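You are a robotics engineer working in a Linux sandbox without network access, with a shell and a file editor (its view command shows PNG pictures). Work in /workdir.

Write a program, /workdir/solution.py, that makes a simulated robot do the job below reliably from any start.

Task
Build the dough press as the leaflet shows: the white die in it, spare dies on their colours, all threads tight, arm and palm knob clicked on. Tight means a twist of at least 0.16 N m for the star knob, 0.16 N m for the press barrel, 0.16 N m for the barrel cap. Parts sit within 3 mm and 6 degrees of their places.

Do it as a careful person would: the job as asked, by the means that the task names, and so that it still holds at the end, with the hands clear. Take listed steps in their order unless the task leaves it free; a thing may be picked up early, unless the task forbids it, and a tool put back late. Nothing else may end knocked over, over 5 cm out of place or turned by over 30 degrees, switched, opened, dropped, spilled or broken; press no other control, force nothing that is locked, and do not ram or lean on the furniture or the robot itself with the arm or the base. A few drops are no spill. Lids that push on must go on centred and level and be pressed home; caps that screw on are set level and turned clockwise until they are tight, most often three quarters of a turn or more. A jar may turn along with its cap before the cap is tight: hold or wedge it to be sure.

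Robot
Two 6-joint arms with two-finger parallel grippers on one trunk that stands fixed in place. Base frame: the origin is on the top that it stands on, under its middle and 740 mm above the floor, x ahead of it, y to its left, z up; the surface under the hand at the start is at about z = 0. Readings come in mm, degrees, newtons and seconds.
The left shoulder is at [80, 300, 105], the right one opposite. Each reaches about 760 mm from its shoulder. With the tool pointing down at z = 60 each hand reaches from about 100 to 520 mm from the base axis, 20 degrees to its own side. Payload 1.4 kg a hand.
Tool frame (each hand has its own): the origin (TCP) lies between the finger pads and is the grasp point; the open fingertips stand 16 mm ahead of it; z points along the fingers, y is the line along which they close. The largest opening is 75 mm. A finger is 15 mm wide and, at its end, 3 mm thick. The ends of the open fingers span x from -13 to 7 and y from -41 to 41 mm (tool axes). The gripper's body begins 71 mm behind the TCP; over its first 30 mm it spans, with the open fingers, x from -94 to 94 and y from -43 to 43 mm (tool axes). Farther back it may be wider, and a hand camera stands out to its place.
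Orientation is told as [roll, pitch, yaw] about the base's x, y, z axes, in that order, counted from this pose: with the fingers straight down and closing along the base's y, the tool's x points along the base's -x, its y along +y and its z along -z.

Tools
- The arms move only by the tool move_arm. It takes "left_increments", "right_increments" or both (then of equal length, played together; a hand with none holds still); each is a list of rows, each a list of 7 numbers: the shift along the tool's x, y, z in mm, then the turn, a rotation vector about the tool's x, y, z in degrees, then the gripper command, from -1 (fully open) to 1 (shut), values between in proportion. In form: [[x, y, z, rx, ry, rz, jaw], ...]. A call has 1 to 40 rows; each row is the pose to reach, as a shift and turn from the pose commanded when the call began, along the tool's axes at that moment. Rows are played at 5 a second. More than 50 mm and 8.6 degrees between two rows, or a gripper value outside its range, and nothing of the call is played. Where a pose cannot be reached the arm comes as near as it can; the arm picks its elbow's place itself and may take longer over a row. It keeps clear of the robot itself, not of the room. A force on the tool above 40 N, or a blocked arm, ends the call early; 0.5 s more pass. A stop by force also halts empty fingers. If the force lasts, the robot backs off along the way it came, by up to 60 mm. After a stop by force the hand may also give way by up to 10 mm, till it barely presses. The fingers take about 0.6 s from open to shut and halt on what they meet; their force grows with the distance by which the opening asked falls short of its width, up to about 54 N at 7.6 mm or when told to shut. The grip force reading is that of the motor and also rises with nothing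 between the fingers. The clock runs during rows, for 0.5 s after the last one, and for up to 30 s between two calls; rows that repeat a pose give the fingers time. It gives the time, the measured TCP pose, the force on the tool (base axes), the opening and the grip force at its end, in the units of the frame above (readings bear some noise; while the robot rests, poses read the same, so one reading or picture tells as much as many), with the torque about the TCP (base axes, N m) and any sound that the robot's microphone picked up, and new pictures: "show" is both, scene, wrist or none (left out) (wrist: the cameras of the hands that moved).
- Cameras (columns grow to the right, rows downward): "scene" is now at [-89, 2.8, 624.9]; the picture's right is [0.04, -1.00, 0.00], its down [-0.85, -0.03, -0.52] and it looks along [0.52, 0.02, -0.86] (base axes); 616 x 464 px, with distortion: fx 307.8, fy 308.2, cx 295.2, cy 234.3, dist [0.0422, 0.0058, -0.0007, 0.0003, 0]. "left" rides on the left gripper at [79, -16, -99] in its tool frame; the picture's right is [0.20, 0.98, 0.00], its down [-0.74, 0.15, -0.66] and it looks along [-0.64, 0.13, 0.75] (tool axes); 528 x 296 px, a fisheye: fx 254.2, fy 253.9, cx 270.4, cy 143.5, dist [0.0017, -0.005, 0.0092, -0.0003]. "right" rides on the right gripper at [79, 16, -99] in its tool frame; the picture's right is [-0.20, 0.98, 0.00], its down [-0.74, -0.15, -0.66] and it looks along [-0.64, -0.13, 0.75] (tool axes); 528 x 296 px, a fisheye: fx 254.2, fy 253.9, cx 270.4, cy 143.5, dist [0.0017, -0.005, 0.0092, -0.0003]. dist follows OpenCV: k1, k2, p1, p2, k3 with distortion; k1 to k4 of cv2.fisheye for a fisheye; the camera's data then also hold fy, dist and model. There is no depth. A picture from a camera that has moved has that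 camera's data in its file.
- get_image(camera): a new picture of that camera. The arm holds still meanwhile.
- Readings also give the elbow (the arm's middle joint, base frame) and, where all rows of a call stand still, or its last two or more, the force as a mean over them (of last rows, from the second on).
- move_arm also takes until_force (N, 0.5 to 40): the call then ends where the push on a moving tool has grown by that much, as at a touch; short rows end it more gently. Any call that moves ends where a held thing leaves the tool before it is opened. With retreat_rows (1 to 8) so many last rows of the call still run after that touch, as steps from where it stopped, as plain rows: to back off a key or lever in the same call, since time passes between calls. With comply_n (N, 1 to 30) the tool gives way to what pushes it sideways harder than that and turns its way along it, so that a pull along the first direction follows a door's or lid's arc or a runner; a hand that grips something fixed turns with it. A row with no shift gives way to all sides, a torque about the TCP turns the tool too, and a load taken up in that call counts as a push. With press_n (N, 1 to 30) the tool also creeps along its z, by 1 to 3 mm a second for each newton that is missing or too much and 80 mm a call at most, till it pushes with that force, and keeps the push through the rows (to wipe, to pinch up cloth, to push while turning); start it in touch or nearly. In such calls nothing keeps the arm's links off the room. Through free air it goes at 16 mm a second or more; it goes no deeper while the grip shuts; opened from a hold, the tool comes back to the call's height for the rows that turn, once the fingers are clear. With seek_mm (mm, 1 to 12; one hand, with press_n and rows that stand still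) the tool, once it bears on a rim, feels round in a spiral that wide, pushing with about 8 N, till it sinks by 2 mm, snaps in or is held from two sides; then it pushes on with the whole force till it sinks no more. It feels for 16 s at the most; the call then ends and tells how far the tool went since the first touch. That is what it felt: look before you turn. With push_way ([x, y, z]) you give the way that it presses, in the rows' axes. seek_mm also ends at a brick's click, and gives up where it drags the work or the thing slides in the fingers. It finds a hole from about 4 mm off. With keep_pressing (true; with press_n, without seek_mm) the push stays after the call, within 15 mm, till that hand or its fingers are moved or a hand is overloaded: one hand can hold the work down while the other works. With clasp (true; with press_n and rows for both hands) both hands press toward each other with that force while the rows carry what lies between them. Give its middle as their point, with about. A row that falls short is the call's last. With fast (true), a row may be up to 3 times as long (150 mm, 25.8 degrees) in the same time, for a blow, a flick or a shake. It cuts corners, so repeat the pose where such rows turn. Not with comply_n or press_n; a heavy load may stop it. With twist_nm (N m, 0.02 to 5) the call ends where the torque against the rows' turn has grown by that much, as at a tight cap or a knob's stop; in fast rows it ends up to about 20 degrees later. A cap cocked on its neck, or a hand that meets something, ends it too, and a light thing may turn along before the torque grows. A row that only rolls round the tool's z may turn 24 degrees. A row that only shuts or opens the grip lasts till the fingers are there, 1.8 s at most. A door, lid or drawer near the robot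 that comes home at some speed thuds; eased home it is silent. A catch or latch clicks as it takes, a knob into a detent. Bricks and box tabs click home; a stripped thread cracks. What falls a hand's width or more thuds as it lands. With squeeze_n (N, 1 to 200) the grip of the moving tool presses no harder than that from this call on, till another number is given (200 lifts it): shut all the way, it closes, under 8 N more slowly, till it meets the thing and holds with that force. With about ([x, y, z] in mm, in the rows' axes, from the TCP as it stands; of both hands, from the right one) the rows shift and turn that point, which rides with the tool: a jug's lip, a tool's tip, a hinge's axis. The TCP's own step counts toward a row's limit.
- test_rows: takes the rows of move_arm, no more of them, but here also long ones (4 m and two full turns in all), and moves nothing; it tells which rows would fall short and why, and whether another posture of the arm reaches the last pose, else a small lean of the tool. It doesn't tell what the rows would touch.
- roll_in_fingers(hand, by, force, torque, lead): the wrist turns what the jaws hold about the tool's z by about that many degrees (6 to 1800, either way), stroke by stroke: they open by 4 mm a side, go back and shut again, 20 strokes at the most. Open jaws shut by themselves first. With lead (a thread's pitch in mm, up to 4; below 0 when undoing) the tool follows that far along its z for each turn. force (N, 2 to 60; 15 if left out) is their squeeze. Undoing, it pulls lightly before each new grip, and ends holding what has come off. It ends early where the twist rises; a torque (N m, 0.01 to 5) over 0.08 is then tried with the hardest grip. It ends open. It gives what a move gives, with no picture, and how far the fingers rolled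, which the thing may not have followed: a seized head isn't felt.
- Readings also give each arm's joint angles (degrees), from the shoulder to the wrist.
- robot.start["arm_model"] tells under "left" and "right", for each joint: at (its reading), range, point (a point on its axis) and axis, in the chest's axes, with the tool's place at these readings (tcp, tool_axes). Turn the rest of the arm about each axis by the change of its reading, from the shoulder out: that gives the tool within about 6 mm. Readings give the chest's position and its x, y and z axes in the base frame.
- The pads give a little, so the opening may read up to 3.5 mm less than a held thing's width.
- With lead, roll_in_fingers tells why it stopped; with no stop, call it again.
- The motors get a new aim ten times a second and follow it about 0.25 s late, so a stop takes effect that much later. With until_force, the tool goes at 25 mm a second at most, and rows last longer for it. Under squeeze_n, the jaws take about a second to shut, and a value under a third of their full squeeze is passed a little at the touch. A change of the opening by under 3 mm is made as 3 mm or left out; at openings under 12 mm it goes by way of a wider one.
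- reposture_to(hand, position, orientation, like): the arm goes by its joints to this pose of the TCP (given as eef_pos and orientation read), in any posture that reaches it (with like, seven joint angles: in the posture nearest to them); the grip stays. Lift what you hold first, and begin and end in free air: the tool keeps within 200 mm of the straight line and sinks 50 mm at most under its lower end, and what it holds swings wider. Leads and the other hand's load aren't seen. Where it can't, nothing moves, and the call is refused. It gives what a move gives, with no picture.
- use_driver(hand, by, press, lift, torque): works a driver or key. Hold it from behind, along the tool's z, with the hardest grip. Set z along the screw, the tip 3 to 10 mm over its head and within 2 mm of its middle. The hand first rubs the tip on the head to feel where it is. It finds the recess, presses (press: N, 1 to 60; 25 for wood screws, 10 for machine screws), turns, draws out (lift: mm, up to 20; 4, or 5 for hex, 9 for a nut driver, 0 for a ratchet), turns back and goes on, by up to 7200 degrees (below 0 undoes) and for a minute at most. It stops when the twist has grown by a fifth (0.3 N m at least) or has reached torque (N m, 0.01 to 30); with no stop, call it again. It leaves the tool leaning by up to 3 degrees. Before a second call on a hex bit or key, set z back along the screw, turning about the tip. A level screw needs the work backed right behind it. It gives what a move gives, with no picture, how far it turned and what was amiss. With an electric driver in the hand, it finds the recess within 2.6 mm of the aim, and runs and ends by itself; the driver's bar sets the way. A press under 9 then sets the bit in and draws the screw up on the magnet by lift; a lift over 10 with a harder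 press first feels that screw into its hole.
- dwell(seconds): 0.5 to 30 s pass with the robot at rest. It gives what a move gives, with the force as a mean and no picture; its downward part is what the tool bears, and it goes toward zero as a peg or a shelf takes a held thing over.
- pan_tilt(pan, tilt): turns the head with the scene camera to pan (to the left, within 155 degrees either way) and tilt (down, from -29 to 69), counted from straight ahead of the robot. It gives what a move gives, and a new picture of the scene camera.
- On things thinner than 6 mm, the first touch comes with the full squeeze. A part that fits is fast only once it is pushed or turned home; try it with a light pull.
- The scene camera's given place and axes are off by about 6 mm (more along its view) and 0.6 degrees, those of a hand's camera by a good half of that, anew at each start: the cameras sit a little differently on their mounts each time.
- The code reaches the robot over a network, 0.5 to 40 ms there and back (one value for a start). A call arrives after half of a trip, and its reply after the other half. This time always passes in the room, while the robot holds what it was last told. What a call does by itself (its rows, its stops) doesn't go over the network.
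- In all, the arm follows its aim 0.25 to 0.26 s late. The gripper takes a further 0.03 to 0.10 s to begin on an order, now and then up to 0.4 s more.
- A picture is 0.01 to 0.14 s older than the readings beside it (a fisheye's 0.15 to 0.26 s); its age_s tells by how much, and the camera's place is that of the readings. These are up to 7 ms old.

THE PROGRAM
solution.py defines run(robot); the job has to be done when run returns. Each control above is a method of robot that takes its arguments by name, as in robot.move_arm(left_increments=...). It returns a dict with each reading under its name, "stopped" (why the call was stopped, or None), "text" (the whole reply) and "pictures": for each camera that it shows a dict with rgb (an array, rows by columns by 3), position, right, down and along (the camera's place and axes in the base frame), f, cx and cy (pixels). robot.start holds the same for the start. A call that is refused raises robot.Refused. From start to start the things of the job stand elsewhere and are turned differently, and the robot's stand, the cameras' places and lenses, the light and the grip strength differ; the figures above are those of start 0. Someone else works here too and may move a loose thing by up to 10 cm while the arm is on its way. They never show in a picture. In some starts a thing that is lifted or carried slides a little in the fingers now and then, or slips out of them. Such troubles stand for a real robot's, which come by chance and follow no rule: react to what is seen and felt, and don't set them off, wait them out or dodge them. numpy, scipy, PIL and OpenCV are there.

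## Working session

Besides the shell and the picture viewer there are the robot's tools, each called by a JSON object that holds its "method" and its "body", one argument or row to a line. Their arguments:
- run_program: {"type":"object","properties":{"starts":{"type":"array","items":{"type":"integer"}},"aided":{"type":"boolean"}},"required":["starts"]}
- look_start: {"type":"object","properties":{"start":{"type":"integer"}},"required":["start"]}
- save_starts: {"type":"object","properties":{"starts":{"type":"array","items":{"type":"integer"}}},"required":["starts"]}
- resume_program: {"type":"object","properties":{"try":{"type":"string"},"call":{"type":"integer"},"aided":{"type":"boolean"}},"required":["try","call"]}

Start 0 reads:
time: 0.0
left_eef_pos: [398.0, 293.7, 118.0]
left_orientation: [-0.7, 0.1, 0.2]
left_wrist_force: [-0.7, 0.4, 0.4]
left_wrist_torque: [0.0, -0.04, 0.0]
left_opening: 74.9
left_grip_force: 0.1
left_joint angles: [0.6, 24.7, 0.0, 76.0, 79.3, 89.3, 0.8]
left_elbow: [190.4, 298.8, 344.9]
right_eef_pos: [397.4, -294.5, 125.4]
right_orientation: [0.6, 0.5, -0.2]
right_wrist_force: [1.0, 1.1, -0.8]
right_wrist_torque: [0.03, -0.01, 0.0]
right_opening: 74.9
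right_grip_force: 0.1
right_joint angles: [0.6, 25.2, 0.0, 73.7, 81.6, 89.4, 0.8]
right_elbow: [191.9, -299.0, 344.0]
chest position: [0.1, -0.1, 104.9]
chest axes: [[1.0, 0.0, 0.0], [0.0, 1.0, 0.0], [0.0, 0.0, 1.0]]
head pan, tilt: [2.3, 58.8]
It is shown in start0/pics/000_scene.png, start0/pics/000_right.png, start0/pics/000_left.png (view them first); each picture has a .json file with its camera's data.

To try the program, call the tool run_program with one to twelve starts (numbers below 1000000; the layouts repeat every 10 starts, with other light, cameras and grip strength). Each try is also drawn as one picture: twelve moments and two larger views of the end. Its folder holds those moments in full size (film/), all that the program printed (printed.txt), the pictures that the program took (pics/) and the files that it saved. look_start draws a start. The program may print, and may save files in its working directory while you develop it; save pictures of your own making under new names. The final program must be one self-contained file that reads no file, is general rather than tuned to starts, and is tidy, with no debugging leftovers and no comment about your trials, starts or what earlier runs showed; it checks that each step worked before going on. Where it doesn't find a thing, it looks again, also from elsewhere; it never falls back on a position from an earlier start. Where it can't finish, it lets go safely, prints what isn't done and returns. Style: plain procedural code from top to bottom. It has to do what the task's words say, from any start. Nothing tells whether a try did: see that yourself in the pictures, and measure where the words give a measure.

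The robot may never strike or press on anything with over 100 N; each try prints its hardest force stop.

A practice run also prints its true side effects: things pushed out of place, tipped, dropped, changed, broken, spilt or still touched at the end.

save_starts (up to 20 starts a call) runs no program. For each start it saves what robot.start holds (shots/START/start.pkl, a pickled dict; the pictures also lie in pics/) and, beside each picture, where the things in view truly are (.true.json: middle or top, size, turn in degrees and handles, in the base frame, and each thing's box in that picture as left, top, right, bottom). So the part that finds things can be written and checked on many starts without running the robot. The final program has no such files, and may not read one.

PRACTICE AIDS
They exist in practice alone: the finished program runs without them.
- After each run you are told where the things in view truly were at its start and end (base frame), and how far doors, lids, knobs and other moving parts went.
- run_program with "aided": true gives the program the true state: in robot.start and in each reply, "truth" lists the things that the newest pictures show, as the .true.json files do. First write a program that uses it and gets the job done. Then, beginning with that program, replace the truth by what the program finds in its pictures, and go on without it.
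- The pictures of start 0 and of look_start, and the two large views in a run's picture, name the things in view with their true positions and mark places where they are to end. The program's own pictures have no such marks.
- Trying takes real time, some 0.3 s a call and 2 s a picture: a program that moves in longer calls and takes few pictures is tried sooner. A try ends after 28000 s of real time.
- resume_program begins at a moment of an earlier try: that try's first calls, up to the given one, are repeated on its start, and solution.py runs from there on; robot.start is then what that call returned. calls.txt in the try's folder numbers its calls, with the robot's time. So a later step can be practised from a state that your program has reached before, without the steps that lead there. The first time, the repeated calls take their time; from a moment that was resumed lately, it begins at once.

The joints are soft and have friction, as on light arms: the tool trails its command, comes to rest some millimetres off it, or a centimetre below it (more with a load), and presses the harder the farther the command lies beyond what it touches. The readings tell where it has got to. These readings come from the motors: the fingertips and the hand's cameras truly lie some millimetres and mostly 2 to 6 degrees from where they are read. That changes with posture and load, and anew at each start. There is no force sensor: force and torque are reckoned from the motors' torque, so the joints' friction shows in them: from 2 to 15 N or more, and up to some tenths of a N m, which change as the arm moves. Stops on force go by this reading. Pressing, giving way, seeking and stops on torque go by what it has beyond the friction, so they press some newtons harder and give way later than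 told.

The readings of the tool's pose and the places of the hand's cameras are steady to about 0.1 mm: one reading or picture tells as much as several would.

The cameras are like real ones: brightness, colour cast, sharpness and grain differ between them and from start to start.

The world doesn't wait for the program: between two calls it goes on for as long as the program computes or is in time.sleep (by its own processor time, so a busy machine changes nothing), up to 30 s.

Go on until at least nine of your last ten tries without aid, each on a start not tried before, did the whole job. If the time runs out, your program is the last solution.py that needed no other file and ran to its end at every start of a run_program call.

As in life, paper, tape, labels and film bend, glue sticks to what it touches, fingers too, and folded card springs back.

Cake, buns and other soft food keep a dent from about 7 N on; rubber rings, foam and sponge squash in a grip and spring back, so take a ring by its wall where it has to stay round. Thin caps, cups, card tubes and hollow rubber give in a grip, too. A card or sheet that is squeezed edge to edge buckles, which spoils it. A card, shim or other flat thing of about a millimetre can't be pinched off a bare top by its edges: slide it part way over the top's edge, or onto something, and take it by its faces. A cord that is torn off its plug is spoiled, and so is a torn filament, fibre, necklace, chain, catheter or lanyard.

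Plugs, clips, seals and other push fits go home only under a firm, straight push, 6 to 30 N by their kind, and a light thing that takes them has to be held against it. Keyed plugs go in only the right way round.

```bash
cd /workdir; ls -laR . | head -50; for f in start0/pics/*.json; do echo $f; cat $f; echo; done; nproc; free -g; python3 -V
```

```text
.:
total 16
drwxr-xr-x  4 agent agent 4096 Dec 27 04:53 .
drwxr-xr-x 22 root  root  4096 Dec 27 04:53 ..
drwxr-xr-x  2 agent agent 4096 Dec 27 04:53 pics
drwxr-xr-x  3 agent agent 4096 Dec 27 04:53 start0

./pics:
total 8
drwxr-xr-x 2 agent agent 4096 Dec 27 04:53 .
drwxr-xr-x 4 agent agent 4096 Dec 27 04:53 ..

./start0:
total 12
drwxr-xr-x 3 agent agent 4096 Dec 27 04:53 .
drwxr-xr-x 4 agent agent 4096 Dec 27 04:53 ..
drwxr-xr-x 2 agent agent 4096 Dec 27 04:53 pics

./start0/pics:
total 820
drwxr-xr-x 2 agent agent   4096 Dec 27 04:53 .
drwxr-xr-x 3 agent agent   4096 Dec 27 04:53 ..
-rw-r--r-- 1 agent agent    271 Jan  1  1970 000_left.json
-rw-r--r-- 1 agent agent 242497 Jan  1  1970 000_left.png
-rw-r--r-- 1 agent agent    273 Jan  1  1970 000_right.json
-rw-r--r-- 1 agent agent 183162 Jan  1  1970 000_right.png
-rw-r--r-- 1 agent agent    271 Jan  1  1970 000_scene.json
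-rw-r--r-- 1 agent agent 387568 Jan  1  1970 000_scene.png
start0/pics/000_left.json
{"position": [319.5, 278.1, 217.4], "right": [-0.2057, 0.9786, -0.0108], "down": [0.7399, 0.1628, 0.6527], "along": [0.6405, 0.1262, -0.7575], "f": 254.2, "cx": 270.4, "cy": 143.5, "fy": 253.9, "dist": [0.0017, -0.005, 0.0092, -0.0003], "model": "fisheye", "age_s": 0.18}
start0/pics/000_right.json
{"position": [317.9, -279.9, 225.0], "right": [0.2072, 0.9783, 0.0077], "down": [0.7443, -0.1628, 0.6477], "along": [0.6349, -0.1284, -0.7619], "f": 254.2, "cx": 270.4, "cy": 143.5, "fy": 253.9, "dist": [0.0017, -0.005, 0.0092, -0.0003], "model": "fisheye", "age_s": 0.179}
start0/pics/000_scene.json
{"position": [-89.0, 2.8, 624.9], "right": [0.0398, -0.9992, 0.0], "down": [-0.8547, -0.0341, -0.5179], "along": [0.5175, 0.0206, -0.8554], "f": 307.8, "cx": 295.2, "cy": 234.3, "fy": 308.2, "dist": [0.0422, 0.0058, -0.0007, 0.0003, 0], "model": "radial", "age_s": 0.024}
2
               total        used        free      shared  buff/cache   available
Mem:               3           0           3           0           0           3
Swap:              0           0           0
Python 3.13.15
```

View /workdir/start0/pics/000_scene.png

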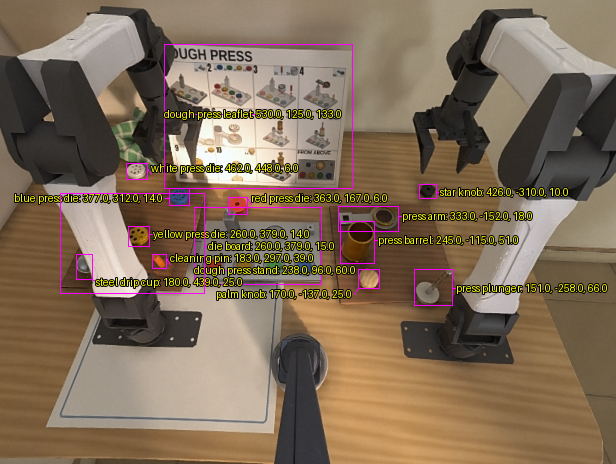

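View /workdir/start0/pics/000_right.png

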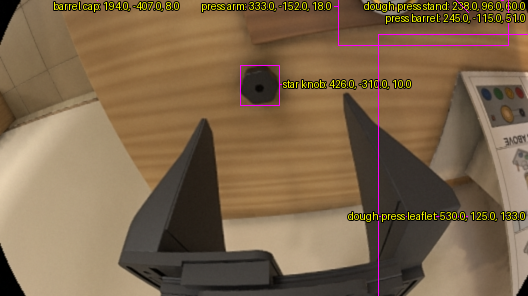

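View /workdir/start0/pics/000_left.png

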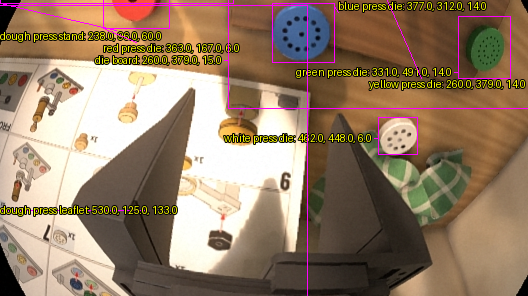

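{"method": "save_starts", "body": {
  "starts": [0,1,2,3,4,5,6,7,8,9,10,11,12,13,14,15,16,17,18,19]
}}

```text
shots/0: start.pkl, pics/000_scene.true.json, pics/000_right.true.json, pics/000_left.true.json
shots/1: start.pkl, pics/000_scene.true.json, pics/000_right.true.json, pics/000_left.true.json
shots/2: start.pkl, pics/000_scene.true.json, pics/000_right.true.json, pics/000_left.true.json
shots/3: start.pkl, pics/000_scene.true.json, pics/000_right.true.json, pics/000_left.true.json
shots/4: start.pkl, pics/000_scene.true.json, pics/000_right.true.json, pics/000_left.true.json
shots/5: start.pkl, pics/000_scene.true.json, pics/000_right.true.json, pics/000_left.true.json
shots/6: start.pkl, pics/000_scene.true.json, pics/000_right.true.json, pics/000_left.true.json
shots/7: start.pkl, pics/000_scene.true.json, pics/000_right.true.json, pics/000_left.true.json
shots/8: start.pkl, pics/000_scene.true.json, pics/000_right.true.json, pics/000_left.true.json
shots/9: start.pkl, pics/000_scene.true.json, pics/000_right.true.json, pics/000_left.true.json
shots/10: start.pkl, pics/000_scene.true.json, pics/000_right.true.json, pics/000_left.true.json
shots/11: start.pkl, pics/000_scene.true.json, pics/000_right.true.json, pics/000_left.true.json
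shots/12: start.pkl, pics/000_scene.true.json, pics/000_right.true.json, pics/000_left.true.json
shots/13: start.pkl, pics/000_scene.true.json, pics/000_right.true.json, pics/000_left.true.json
shots/14: start.pkl, pics/000_scene.true.json, pics/000_right.true.json, pics/000_left.true.json
shots/15: start.pkl, pics/000_scene.true.json, pics/000_right.true.json, pics/000_left.true.json
shots/16: start.pkl, pics/000_scene.true.json, pics/000_right.true.json, pics/000_left.true.json
shots/17: start.pkl, pics/000_scene.true.json, pics/000_right.true.json, pics/000_left.true.json
shots/18: start.pkl, pics/000_scene.true.json, pics/000_right.true.json, pics/000_left.true.json
shots/19: start.pkl, pics/000_scene.true.json, pics/000_right.true.json, pics/000_left.true.json
```

{"method": "look_start", "body": {
  "start": 1
}}

```text
time: 0.0
left_eef_pos: [396.7, 294.1, 117.0]
left_orientation: [-0.6, 0.4, 0.2]
left_wrist_force: [0.2, 0.8, -0.5]
left_wrist_torque: [-0.04, -0.03, 0.01]
left_opening: 75.1
left_grip_force: 0.2
left_joint angles: [0.6, 24.8, 0.0, 76.2, 79.4, 89.4, 0.8]
left_elbow: [191.0, 299.1, 345.0]
right_eef_pos: [398.1, -294.2, 125.1]
right_orientation: [0.8, 0.5, -0.3]
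right_wrist_force: [0.8, 0.5, -0.8]
right_wrist_torque: [0.0, 0.0, 0.0]
right_opening: 75.1
right_grip_force: 0.1
right_joint angles: [0.5, 25.3, 0.0, 73.7, 81.5, 89.2, 0.8]
right_elbow: [192.9, -298.9, 344.0]
chest position: [0.0, 0.1, 105.0]
chest axes: [[1.0, 0.0, 0.0], [0.0, 1.0, 0.0], [0.0, 0.0, 1.0]]
head pan, tilt: [2.5, 63.8]
pictures: runs/002_start1/pics/000_scene.png, runs/002_start1/pics/000_right.png, runs/002_start1/pics/000_left.png
```

```bash
cd /workdir; for f in shots/0/pics/*.true.json; do echo $f; cat $f; echo; done; ls -R runs | head; python3 -c "
import pickle
d=pickle.load(open('shots/0/start.pkl','rb'))
for k,v in d.items():
    if k=='pictures':
        for c,p in v.items(): print(c,{a:(b if a!='rgb' else b.shape) for a,b in p.items()})
    else: print(k,repr(v))
"; pip list 2>/dev/null
```

```text
shots/0/pics/000_left.true.json
{"time_s": 0.0, "things": [{"name": "dough press stand", "centre": [238.0, 96.0, 60.0], "size": [270.0, 150.0, 120.0], "yaw": -88.0, "tilt": 0, "foot_top_z": [0.0, 120.0], "box": [0, -147, 233, 3]}, {"name": "green press die", "centre": [331.0, 491.0, 14.0], "size": [46.0, 46.0, 12.0], "yaw": -66.0, "tilt": 0, "foot_top_z": [8.0, 20.0], "box": [458, 16, 510, 78]}, {"name": "white press die", "centre": [462.0, 448.0, 6.0], "size": [46.0, 46.0, 12.0], "yaw": -173.0, "tilt": 0, "foot_top_z": [0.0, 12.0], "box": [378, 117, 417, 154]}, {"name": "red press die", "centre": [363.0, 167.0, 6.0], "size": [46.0, 46.0, 12.0], "yaw": -2.0, "tilt": 0, "foot_top_z": [0.0, 12.0], "box": [103, -38, 169, 28]}, {"name": "blue press die", "centre": [377.0, 312.0, 14.0], "size": [46.0, 46.0, 12.0], "yaw": 180.0, "tilt": 0, "foot_top_z": [8.0, 20.0], "box": [272, 3, 334, 62]}, {"name": "yellow press die", "centre": [260.0, 379.0, 14.0], "size":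 [46.0, 46.0, 12.0], "yaw": -180.0, "tilt": 0, "foot_top_z": [8.0, 20.0], "box": [374, -118, 469, -30]}, {"name": "steel drip cup", "centre": [180.0, 439.0, 25.0], "size": [52.0, 52.0, 34.0], "yaw": -180.0, "tilt": 0, "foot_top_z": [8.0, 42.0]}, {"name": "cleaning pin", "centre": [183.0, 297.0, 39.0], "size": [13.0, 13.0, 61.0], "yaw": -180.0, "tilt": 0, "foot_top_z": [9.0, 70.0]}, {"name": "press plunger", "centre": [151.0, -258.0, 66.0], "size": [46.0, 46.0, 115.0], "yaw": -74.0, "tilt": 0, "foot_top_z": [8.0, 123.0]}, {"name": "press arm", "centre": [333.0, -152.0, 18.0], "size": [139.0, 66.0, 20.0], "yaw": -86.0, "tilt": 0, "foot_top_z": [8.0, 28.0]}, {"name": "star knob", "centre": [426.0, -310.0, 10.0], "size": [36.0, 36.0, 19.0], "yaw": 154.0, "tilt": 0, "foot_top_z": [0.0, 19.0]}, {"name": "press barrel", "centre": [245.0, -115.0, 51.0], "size": [60.0, 60.0, 85.0], "yaw": -176.0, "tilt": 0, "foot_top_z": [8.0, 93.0]}, {"name": "barrel cap", "centre": [194.0, -407.0, 8.0], "size": [60.0, 60.0, 16.0], "yaw": 175.0, "tilt": 0, "foot_top_z": [0.0, 16.0]}, {"name": "palm knob", "centre": [170.0, -137.0, 25.0], "size": [40.0, 40.0, 34.0], "yaw": -160.0, "tilt": 0, "foot_top_z": [8.0, 42.0]}, {"name": "die board", "centre": [260.0, 379.0, 15.0], "size": [250.0, 250.0, 30.0], "yaw": -90.0, "tilt": 0, "foot_top_z": [0.0, 30.0], "box": [228, -148, 561, 108]}, {"name": "dough press leaflet", "centre": [530.0, 125.0, 133.0], "size": [420.0, 193.0, 265.0], "yaw": -90.0, "tilt": 0, "foot_top_z": [0.0, 265.0], "box": [-14, 5, 307, 413]}]}
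shots/0/pics/000_right.true.json
{"time_s": 0.0, "things": [{"name": "dough press stand", "centre": [238.0, 96.0, 60.0], "size": [270.0, 150.0, 120.0], "yaw": -88.0, "tilt": 0, "foot_top_z": [0.0, 120.0], "box": [469, -98, 538, -6]}, {"name": "green press die", "centre": [331.0, 491.0, 14.0], "size": [46.0, 46.0, 12.0], "yaw": -66.0, "tilt": 0, "foot_top_z": [8.0, 20.0]}, {"name": "white press die", "centre": [462.0, 448.0, 6.0], "size": [46.0, 46.0, 12.0], "yaw": -173.0, "tilt": 0, "foot_top_z": [0.0, 12.0]}, {"name": "red press die", "centre": [363.0, 167.0, 6.0], "size": [46.0, 46.0, 12.0], "yaw": -2.0, "tilt": 0, "foot_top_z": [0.0, 12.0]}, {"name": "blue press die", "centre": [377.0, 312.0, 14.0], "size": [46.0, 46.0, 12.0], "yaw": 180.0, "tilt": 0, "foot_top_z": [8.0, 20.0]}, {"name": "yellow press die", "centre": [260.0, 379.0, 14.0], "size": [46.0, 46.0, 12.0], "yaw": -180.0, "tilt": 0, "foot_top_z": [8.0, 20.0]}, {"name": "steel drip cup", "centre": [180.0, 439.0, 25.0], "size": [52.0, 52.0, 34.0], "yaw": -180.0, "tilt": 0, "foot_top_z": [8.0, 42.0]}, {"name": "cleaning pin", "centre": [183.0, 297.0, 39.0], "size": [13.0, 13.0, 61.0], "yaw": -180.0, "tilt": 0, "foot_top_z": [9.0, 70.0]}, {"name": "press plunger", "centre": [151.0, -258.0, 66.0], "size": [46.0, 46.0, 115.0], "yaw": -74.0, "tilt": 0, "foot_top_z": [8.0, 123.0]}, {"name": "press arm", "centre": [333.0, -152.0, 18.0], "size": [139.0, 66.0, 20.0], "yaw": -86.0, "tilt": 0, "foot_top_z": [8.0, 28.0], "box": [338, -76, 508, 45]}, {"name": "star knob", "centre": [426.0, -310.0, 10.0], "size": [36.0, 36.0, 19.0], "yaw": 154.0, "tilt": 0, "foot_top_z": [0.0, 19.0], "box": [240, 65, 279, 105]}, {"name": "press barrel", "centre": [245.0, -115.0, 51.0], "size": [60.0, 60.0, 85.0], "yaw": -176.0, "tilt": 0, "foot_top_z":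 [8.0, 93.0], "box": [414, -125, 523, -43]}, {"name": "barrel cap", "centre": [194.0, -407.0, 8.0], "size": [60.0, 60.0, 16.0], "yaw": 175.0, "tilt": 0, "foot_top_z": [0.0, 16.0], "box": [53, -130, 141, -69]}, {"name": "palm knob", "centre": [170.0, -137.0, 25.0], "size": [40.0, 40.0, 34.0], "yaw": -160.0, "tilt": 0, "foot_top_z": [8.0, 42.0]}, {"name": "die board", "centre": [260.0, 379.0, 15.0], "size": [250.0, 250.0, 30.0], "yaw": -90.0, "tilt": 0, "foot_top_z": [0.0, 30.0]}, {"name": "dough press leaflet", "centre": [530.0, 125.0, 133.0], "size": [420.0, 193.0, 265.0], "yaw": -90.0, "tilt": 0, "foot_top_z": [0.0, 265.0], "box": [378, 34, 557, 398]}]}
shots/0/pics/000_scene.true.json
{"time_s": 0.0, "things": [{"name": "dough press stand", "centre": [238.0, 96.0, 60.0], "size": [270.0, 150.0, 120.0], "yaw": -88.0, "tilt": 0, "foot_top_z": [0.0, 120.0], "box": [194, 207, 321, 284]}, {"name": "green press die", "centre": [331.0, 491.0, 14.0], "size": [46.0, 46.0, 12.0], "yaw": -66.0, "tilt": 0, "foot_top_z": [8.0, 20.0]}, {"name": "white press die", "centre": [462.0, 448.0, 6.0], "size": [46.0, 46.0, 12.0], "yaw": -173.0, "tilt": 0, "foot_top_z": [0.0, 12.0], "box": [126, 163, 147, 179]}, {"name": "red press die", "centre": [363.0, 167.0, 6.0], "size": [46.0, 46.0, 12.0], "yaw": -2.0, "tilt": 0, "foot_top_z": [0.0, 12.0], "box": [228, 197, 247, 214]}, {"name": "blue press die", "centre": [377.0, 312.0, 14.0], "size": [46.0, 46.0, 12.0], "yaw": 180.0, "tilt": 0, "foot_top_z": [8.0, 20.0], "box": [169, 188, 189, 205]}, {"name": "yellow press die", "centre": [260.0, 379.0, 14.0], "size": [46.0, 46.0, 12.0], "yaw": -180.0, "tilt": 0, "foot_top_z": [8.0, 20.0], "box": [128, 226, 149, 246]}, {"name": "steel drip cup", "centre": [180.0, 439.0, 25.0], "size": [52.0, 52.0, 34.0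], "yaw": -180.0, "tilt": 0, "foot_top_z": [8.0, 42.0], "box": [76, 254, 92, 279]}, {"name": "cleaning pin", "centre": [183.0, 297.0, 39.0], "size": [13.0, 13.0, 61.0], "yaw": -180.0, "tilt": 0, "foot_top_z": [9.0, 70.0], "box": [152, 254, 166, 268]}, {"name": "press plunger", "centre": [151.0, -258.0, 66.0], "size": [46.0, 46.0, 115.0], "yaw": -74.0, "tilt": 0, "foot_top_z": [8.0, 123.0], "box": [414, 269, 452, 305]}, {"name": "press arm", "centre": [333.0, -152.0, 18.0], "size": [139.0, 66.0, 20.0], "yaw": -86.0, "tilt": 0, "foot_top_z": [8.0, 28.0], "box": [338, 206, 398, 231]}, {"name": "star knob", "centre": [426.0, -310.0, 10.0], "size": [36.0, 36.0, 19.0], "yaw": 154.0, "tilt": 0, "foot_top_z": [0.0, 19.0], "box": [419, 184, 436, 198]}, {"name": "press barrel", "centre": [245.0, -115.0, 51.0], "size": [60.0, 60.0, 85.0], "yaw": -176.0, "tilt": 0, "foot_top_z": [8.0, 93.0], "box": [340, 221, 374, 263]}, {"name": "barrel cap", "centre": [194.0, -407.0, 8.0], "size": [60.0, 60.0, 16.0], "yaw": 175.0, "tilt": 0, "foot_top_z": [0.0, 16.0]}, {"name": "palm knob", "centre": [170.0, -137.0, 25.0], "size": [40.0, 40.0, 34.0], "yaw": -160.0, "tilt": 0, "foot_top_z": [8.0, 42.0], "box": [358, 269, 379, 288]}, {"name": "die board", "centre": [260.0, 379.0, 15.0], "size": [250.0, 250.0, 30.0], "yaw": -90.0, "tilt": 0, "foot_top_z": [0.0, 30.0], "box": [60, 193, 204, 293]}, {"name": "dough press leaflet", "centre": [530.0, 125.0, 133.0], "size": [420.0, 193.0, 265.0], "yaw": -90.0, "tilt": 0, "foot_top_z": [0.0, 265.0], "box": [164, 44, 352, 188]}]}
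runs:
002_start1

runs/002_start1:
pics

runs/002_start1/pics:
000_left.json
000_left.png
000_right.json
stopped None
text 'time: 0.0\nleft_eef_pos: [398.0, 293.7, 118.0]\nleft_orientation: [-0.7, 0.1, 0.2]\nleft_wrist_force: [-0.7, 0.4, 0.4]\nleft_wrist_torque: [0.0, -0.04, 0.0]\nleft_opening: 74.9\nleft_grip_force: 0.1\nleft_joint angles: [0.6, 24.7, 0.0, 76.0, 79.3, 89.3, 0.8]\nleft_elbow: [190.4, 298.8, 344.9]\nright_eef_pos: [397.4, -294.5, 125.4]\nright_orientation: [0.6, 0.5, -0.2]\nright_wrist_force: [1.0, 1.1, -0.8]\nright_wrist_torque: [0.03, -0.01, 0.0]\nright_opening: 74.9\nright_grip_force: 0.1\nright_joint angles: [0.6, 25.2, 0.0, 73.7, 81.6, 89.4, 0.8]\nright_elbow: [191.9, -299.0, 344.0]\nchest position: [0.1, -0.1, 104.9]\nchest axes: [[1.0, 0.0, 0.0], [0.0, 1.0, 0.0], [0.0, 0.0, 1.0]]\nhead pan, tilt: [2.3, 58.8]'
time 0.0
left_eef_pos [398.0, 293.7, 118.0]
left_orientation [-0.7, 0.1, 0.2]
left_wrist_force [-0.7, 0.4, 0.4]
left_wrist_torque [0.0, -0.04, 0.0]
left_opening 74.9
left_grip_force 0.1
left_joint angles [0.6, 24.7, 0.0, 76.0, 79.3, 89.3, 0.8]
left_elbow [190.4, 298.8, 344.9]
right_eef_pos [397.4, -294.5, 125.4]
right_orientation [0.6, 0.5, -0.2]
right_wrist_force [1.0, 1.1, -0.8]
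right_wrist_torque [0.03, -0.01, 0.0]
right_opening 74.9
right_grip_force 0.1
right_joint angles [0.6, 25.2, 0.0, 73.7, 81.6, 89.4, 0.8]
right_elbow [191.9, -299.0, 344.0]
chest position [0.1, -0.1, 104.9]
chest axes [[1.0, 0.0, 0.0], [0.0, 1.0, 0.0], [0.0, 0.0, 1.0]]
head pan, tilt [2.3, 58.8]
scene {'position': array([-89. ,   2.8, 624.9]), 'right': array([ 0.0398, -0.9992,  0.    ]), 'down': array([-0.8547, -0.0341, -0.5179]), 'along': array([ 0.5175,  0.0206, -0.8554]), 'f': 307.8, 'cx': 295.2, 'cy': 234.3, 'fy': 308.2, 'dist': array([ 0.0422,  0.0058, -0.0007,  0.0003,  0.    ]), 'model': 'radial', 'age_s': 0.024, 'rgb': (464, 616, 3)}
right {'position': array([ 317.9, -279.9,  225. ]), 'right': array([0.2072, 0.9783, 0.0077]), 'down': array([ 0.7443, -0.1628,  0.6477]), 'along': array([ 0.6349, -0.1284, -0.7619]), 'f': 254.2, 'cx': 270.4, 'cy': 143.5, 'fy': 253.9, 'dist': array([ 0.0017, -0.005 ,  0.0092, -0.0003]), 'model': 'fisheye', 'age_s': 0.179, 'rgb': (296, 528, 3)}
left {'position': array([319.5, 278.1, 217.4]), 'right': array([-0.2057,  0.9786, -0.0108]), 'down': array([0.7399, 0.1628, 0.6527]), 'along': array([ 0.6405,  0.1262, -0.7575]), 'f': 254.2, 'cx': 270.4, 'cy': 143.5, 'fy': 253.9, 'dist': array([ 0.0017, -0.005 ,  0.0092, -0.0003]), 'model': 'fisheye', 'age_s': 0.18, 'rgb': (296, 528, 3)}
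arm_model {'left': {'at': [0.62, 24.74, 0.0, 76.02, 79.34, 89.35, 0.81], 'range': [[-148.0, 173.0], [-88.0, 118.0], [0.0, 0.0], [2.0, 175.0], [-88.0, 88.0], [2.0, 178.0], [-118.0, 118.0]], 'point': [[60.0, 300.0, -40.9], [80.0, 299.8, 0.0], [80.0, 299.8, 0.0], [190.5, 298.6, 239.8], [442.4, 295.8, 253.0], [481.7, 295.4, 178.9], [442.2, 295.5, 143.7]], 'axis': [[0.0, 0.0, -1.0], [0.0108, 0.9999, 0.0], [0.0, 0.0, 0.0], [0.0108, 0.9999, 0.0], [0.0108, 0.9999, 0.0], [0.9999, -0.0108, -0.0018], [0.0019, 0.0114, 0.9999]], 'slides': [False, False, False, False, False, False, False], 'tcp': [397.9, 293.8, 12.8], 'tool_axes': [[-1.0, -0.0032, 0.0019], [-0.0033, 0.9999, -0.0114], [-0.0019, -0.0114, -0.9999]]}, 'right': {'at': [0.56, 25.21, 0.0, 73.67, 81.65, 89.41, 0.78], 'range': [[-148.0, 173.0], [-88.0, 118.0], [0.0, 0.0], [2.0, 175.0], [-88.0, 88.0], [2.0, 178.0], [-118.0, 118.0]], 'point': [[60.0, -300.0, -40.9], [80.0, -299.8, 0.0], [80.0, -299.8, 0.0], [192.4, -298.7, 238.9], [443.7, -296.3, 260.4], [482.6, -295.9, 186.0], [442.7, -295.9, 151.1]], 'axis': [[0.0, 0.0, 1.0], [-0.0097, 1.0, 0.0], [0.0, 0.0, 0.0], [-0.0097, 1.0, 0.0], [-0.0097, 1.0, 0.0], [-0.9999, -0.0097, 0.0092], [-0.0093, 0.0102, -0.9999]], 'slides': [False, False, False, False, False, False, False], 'tcp': [397.5, -294.4, 20.5], 'tool_axes': [[-1.0, 0.0039, 0.0093], [0.004, 0.9999, 0.0101], [-0.0093, 0.0102, -0.9999]]}}
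```

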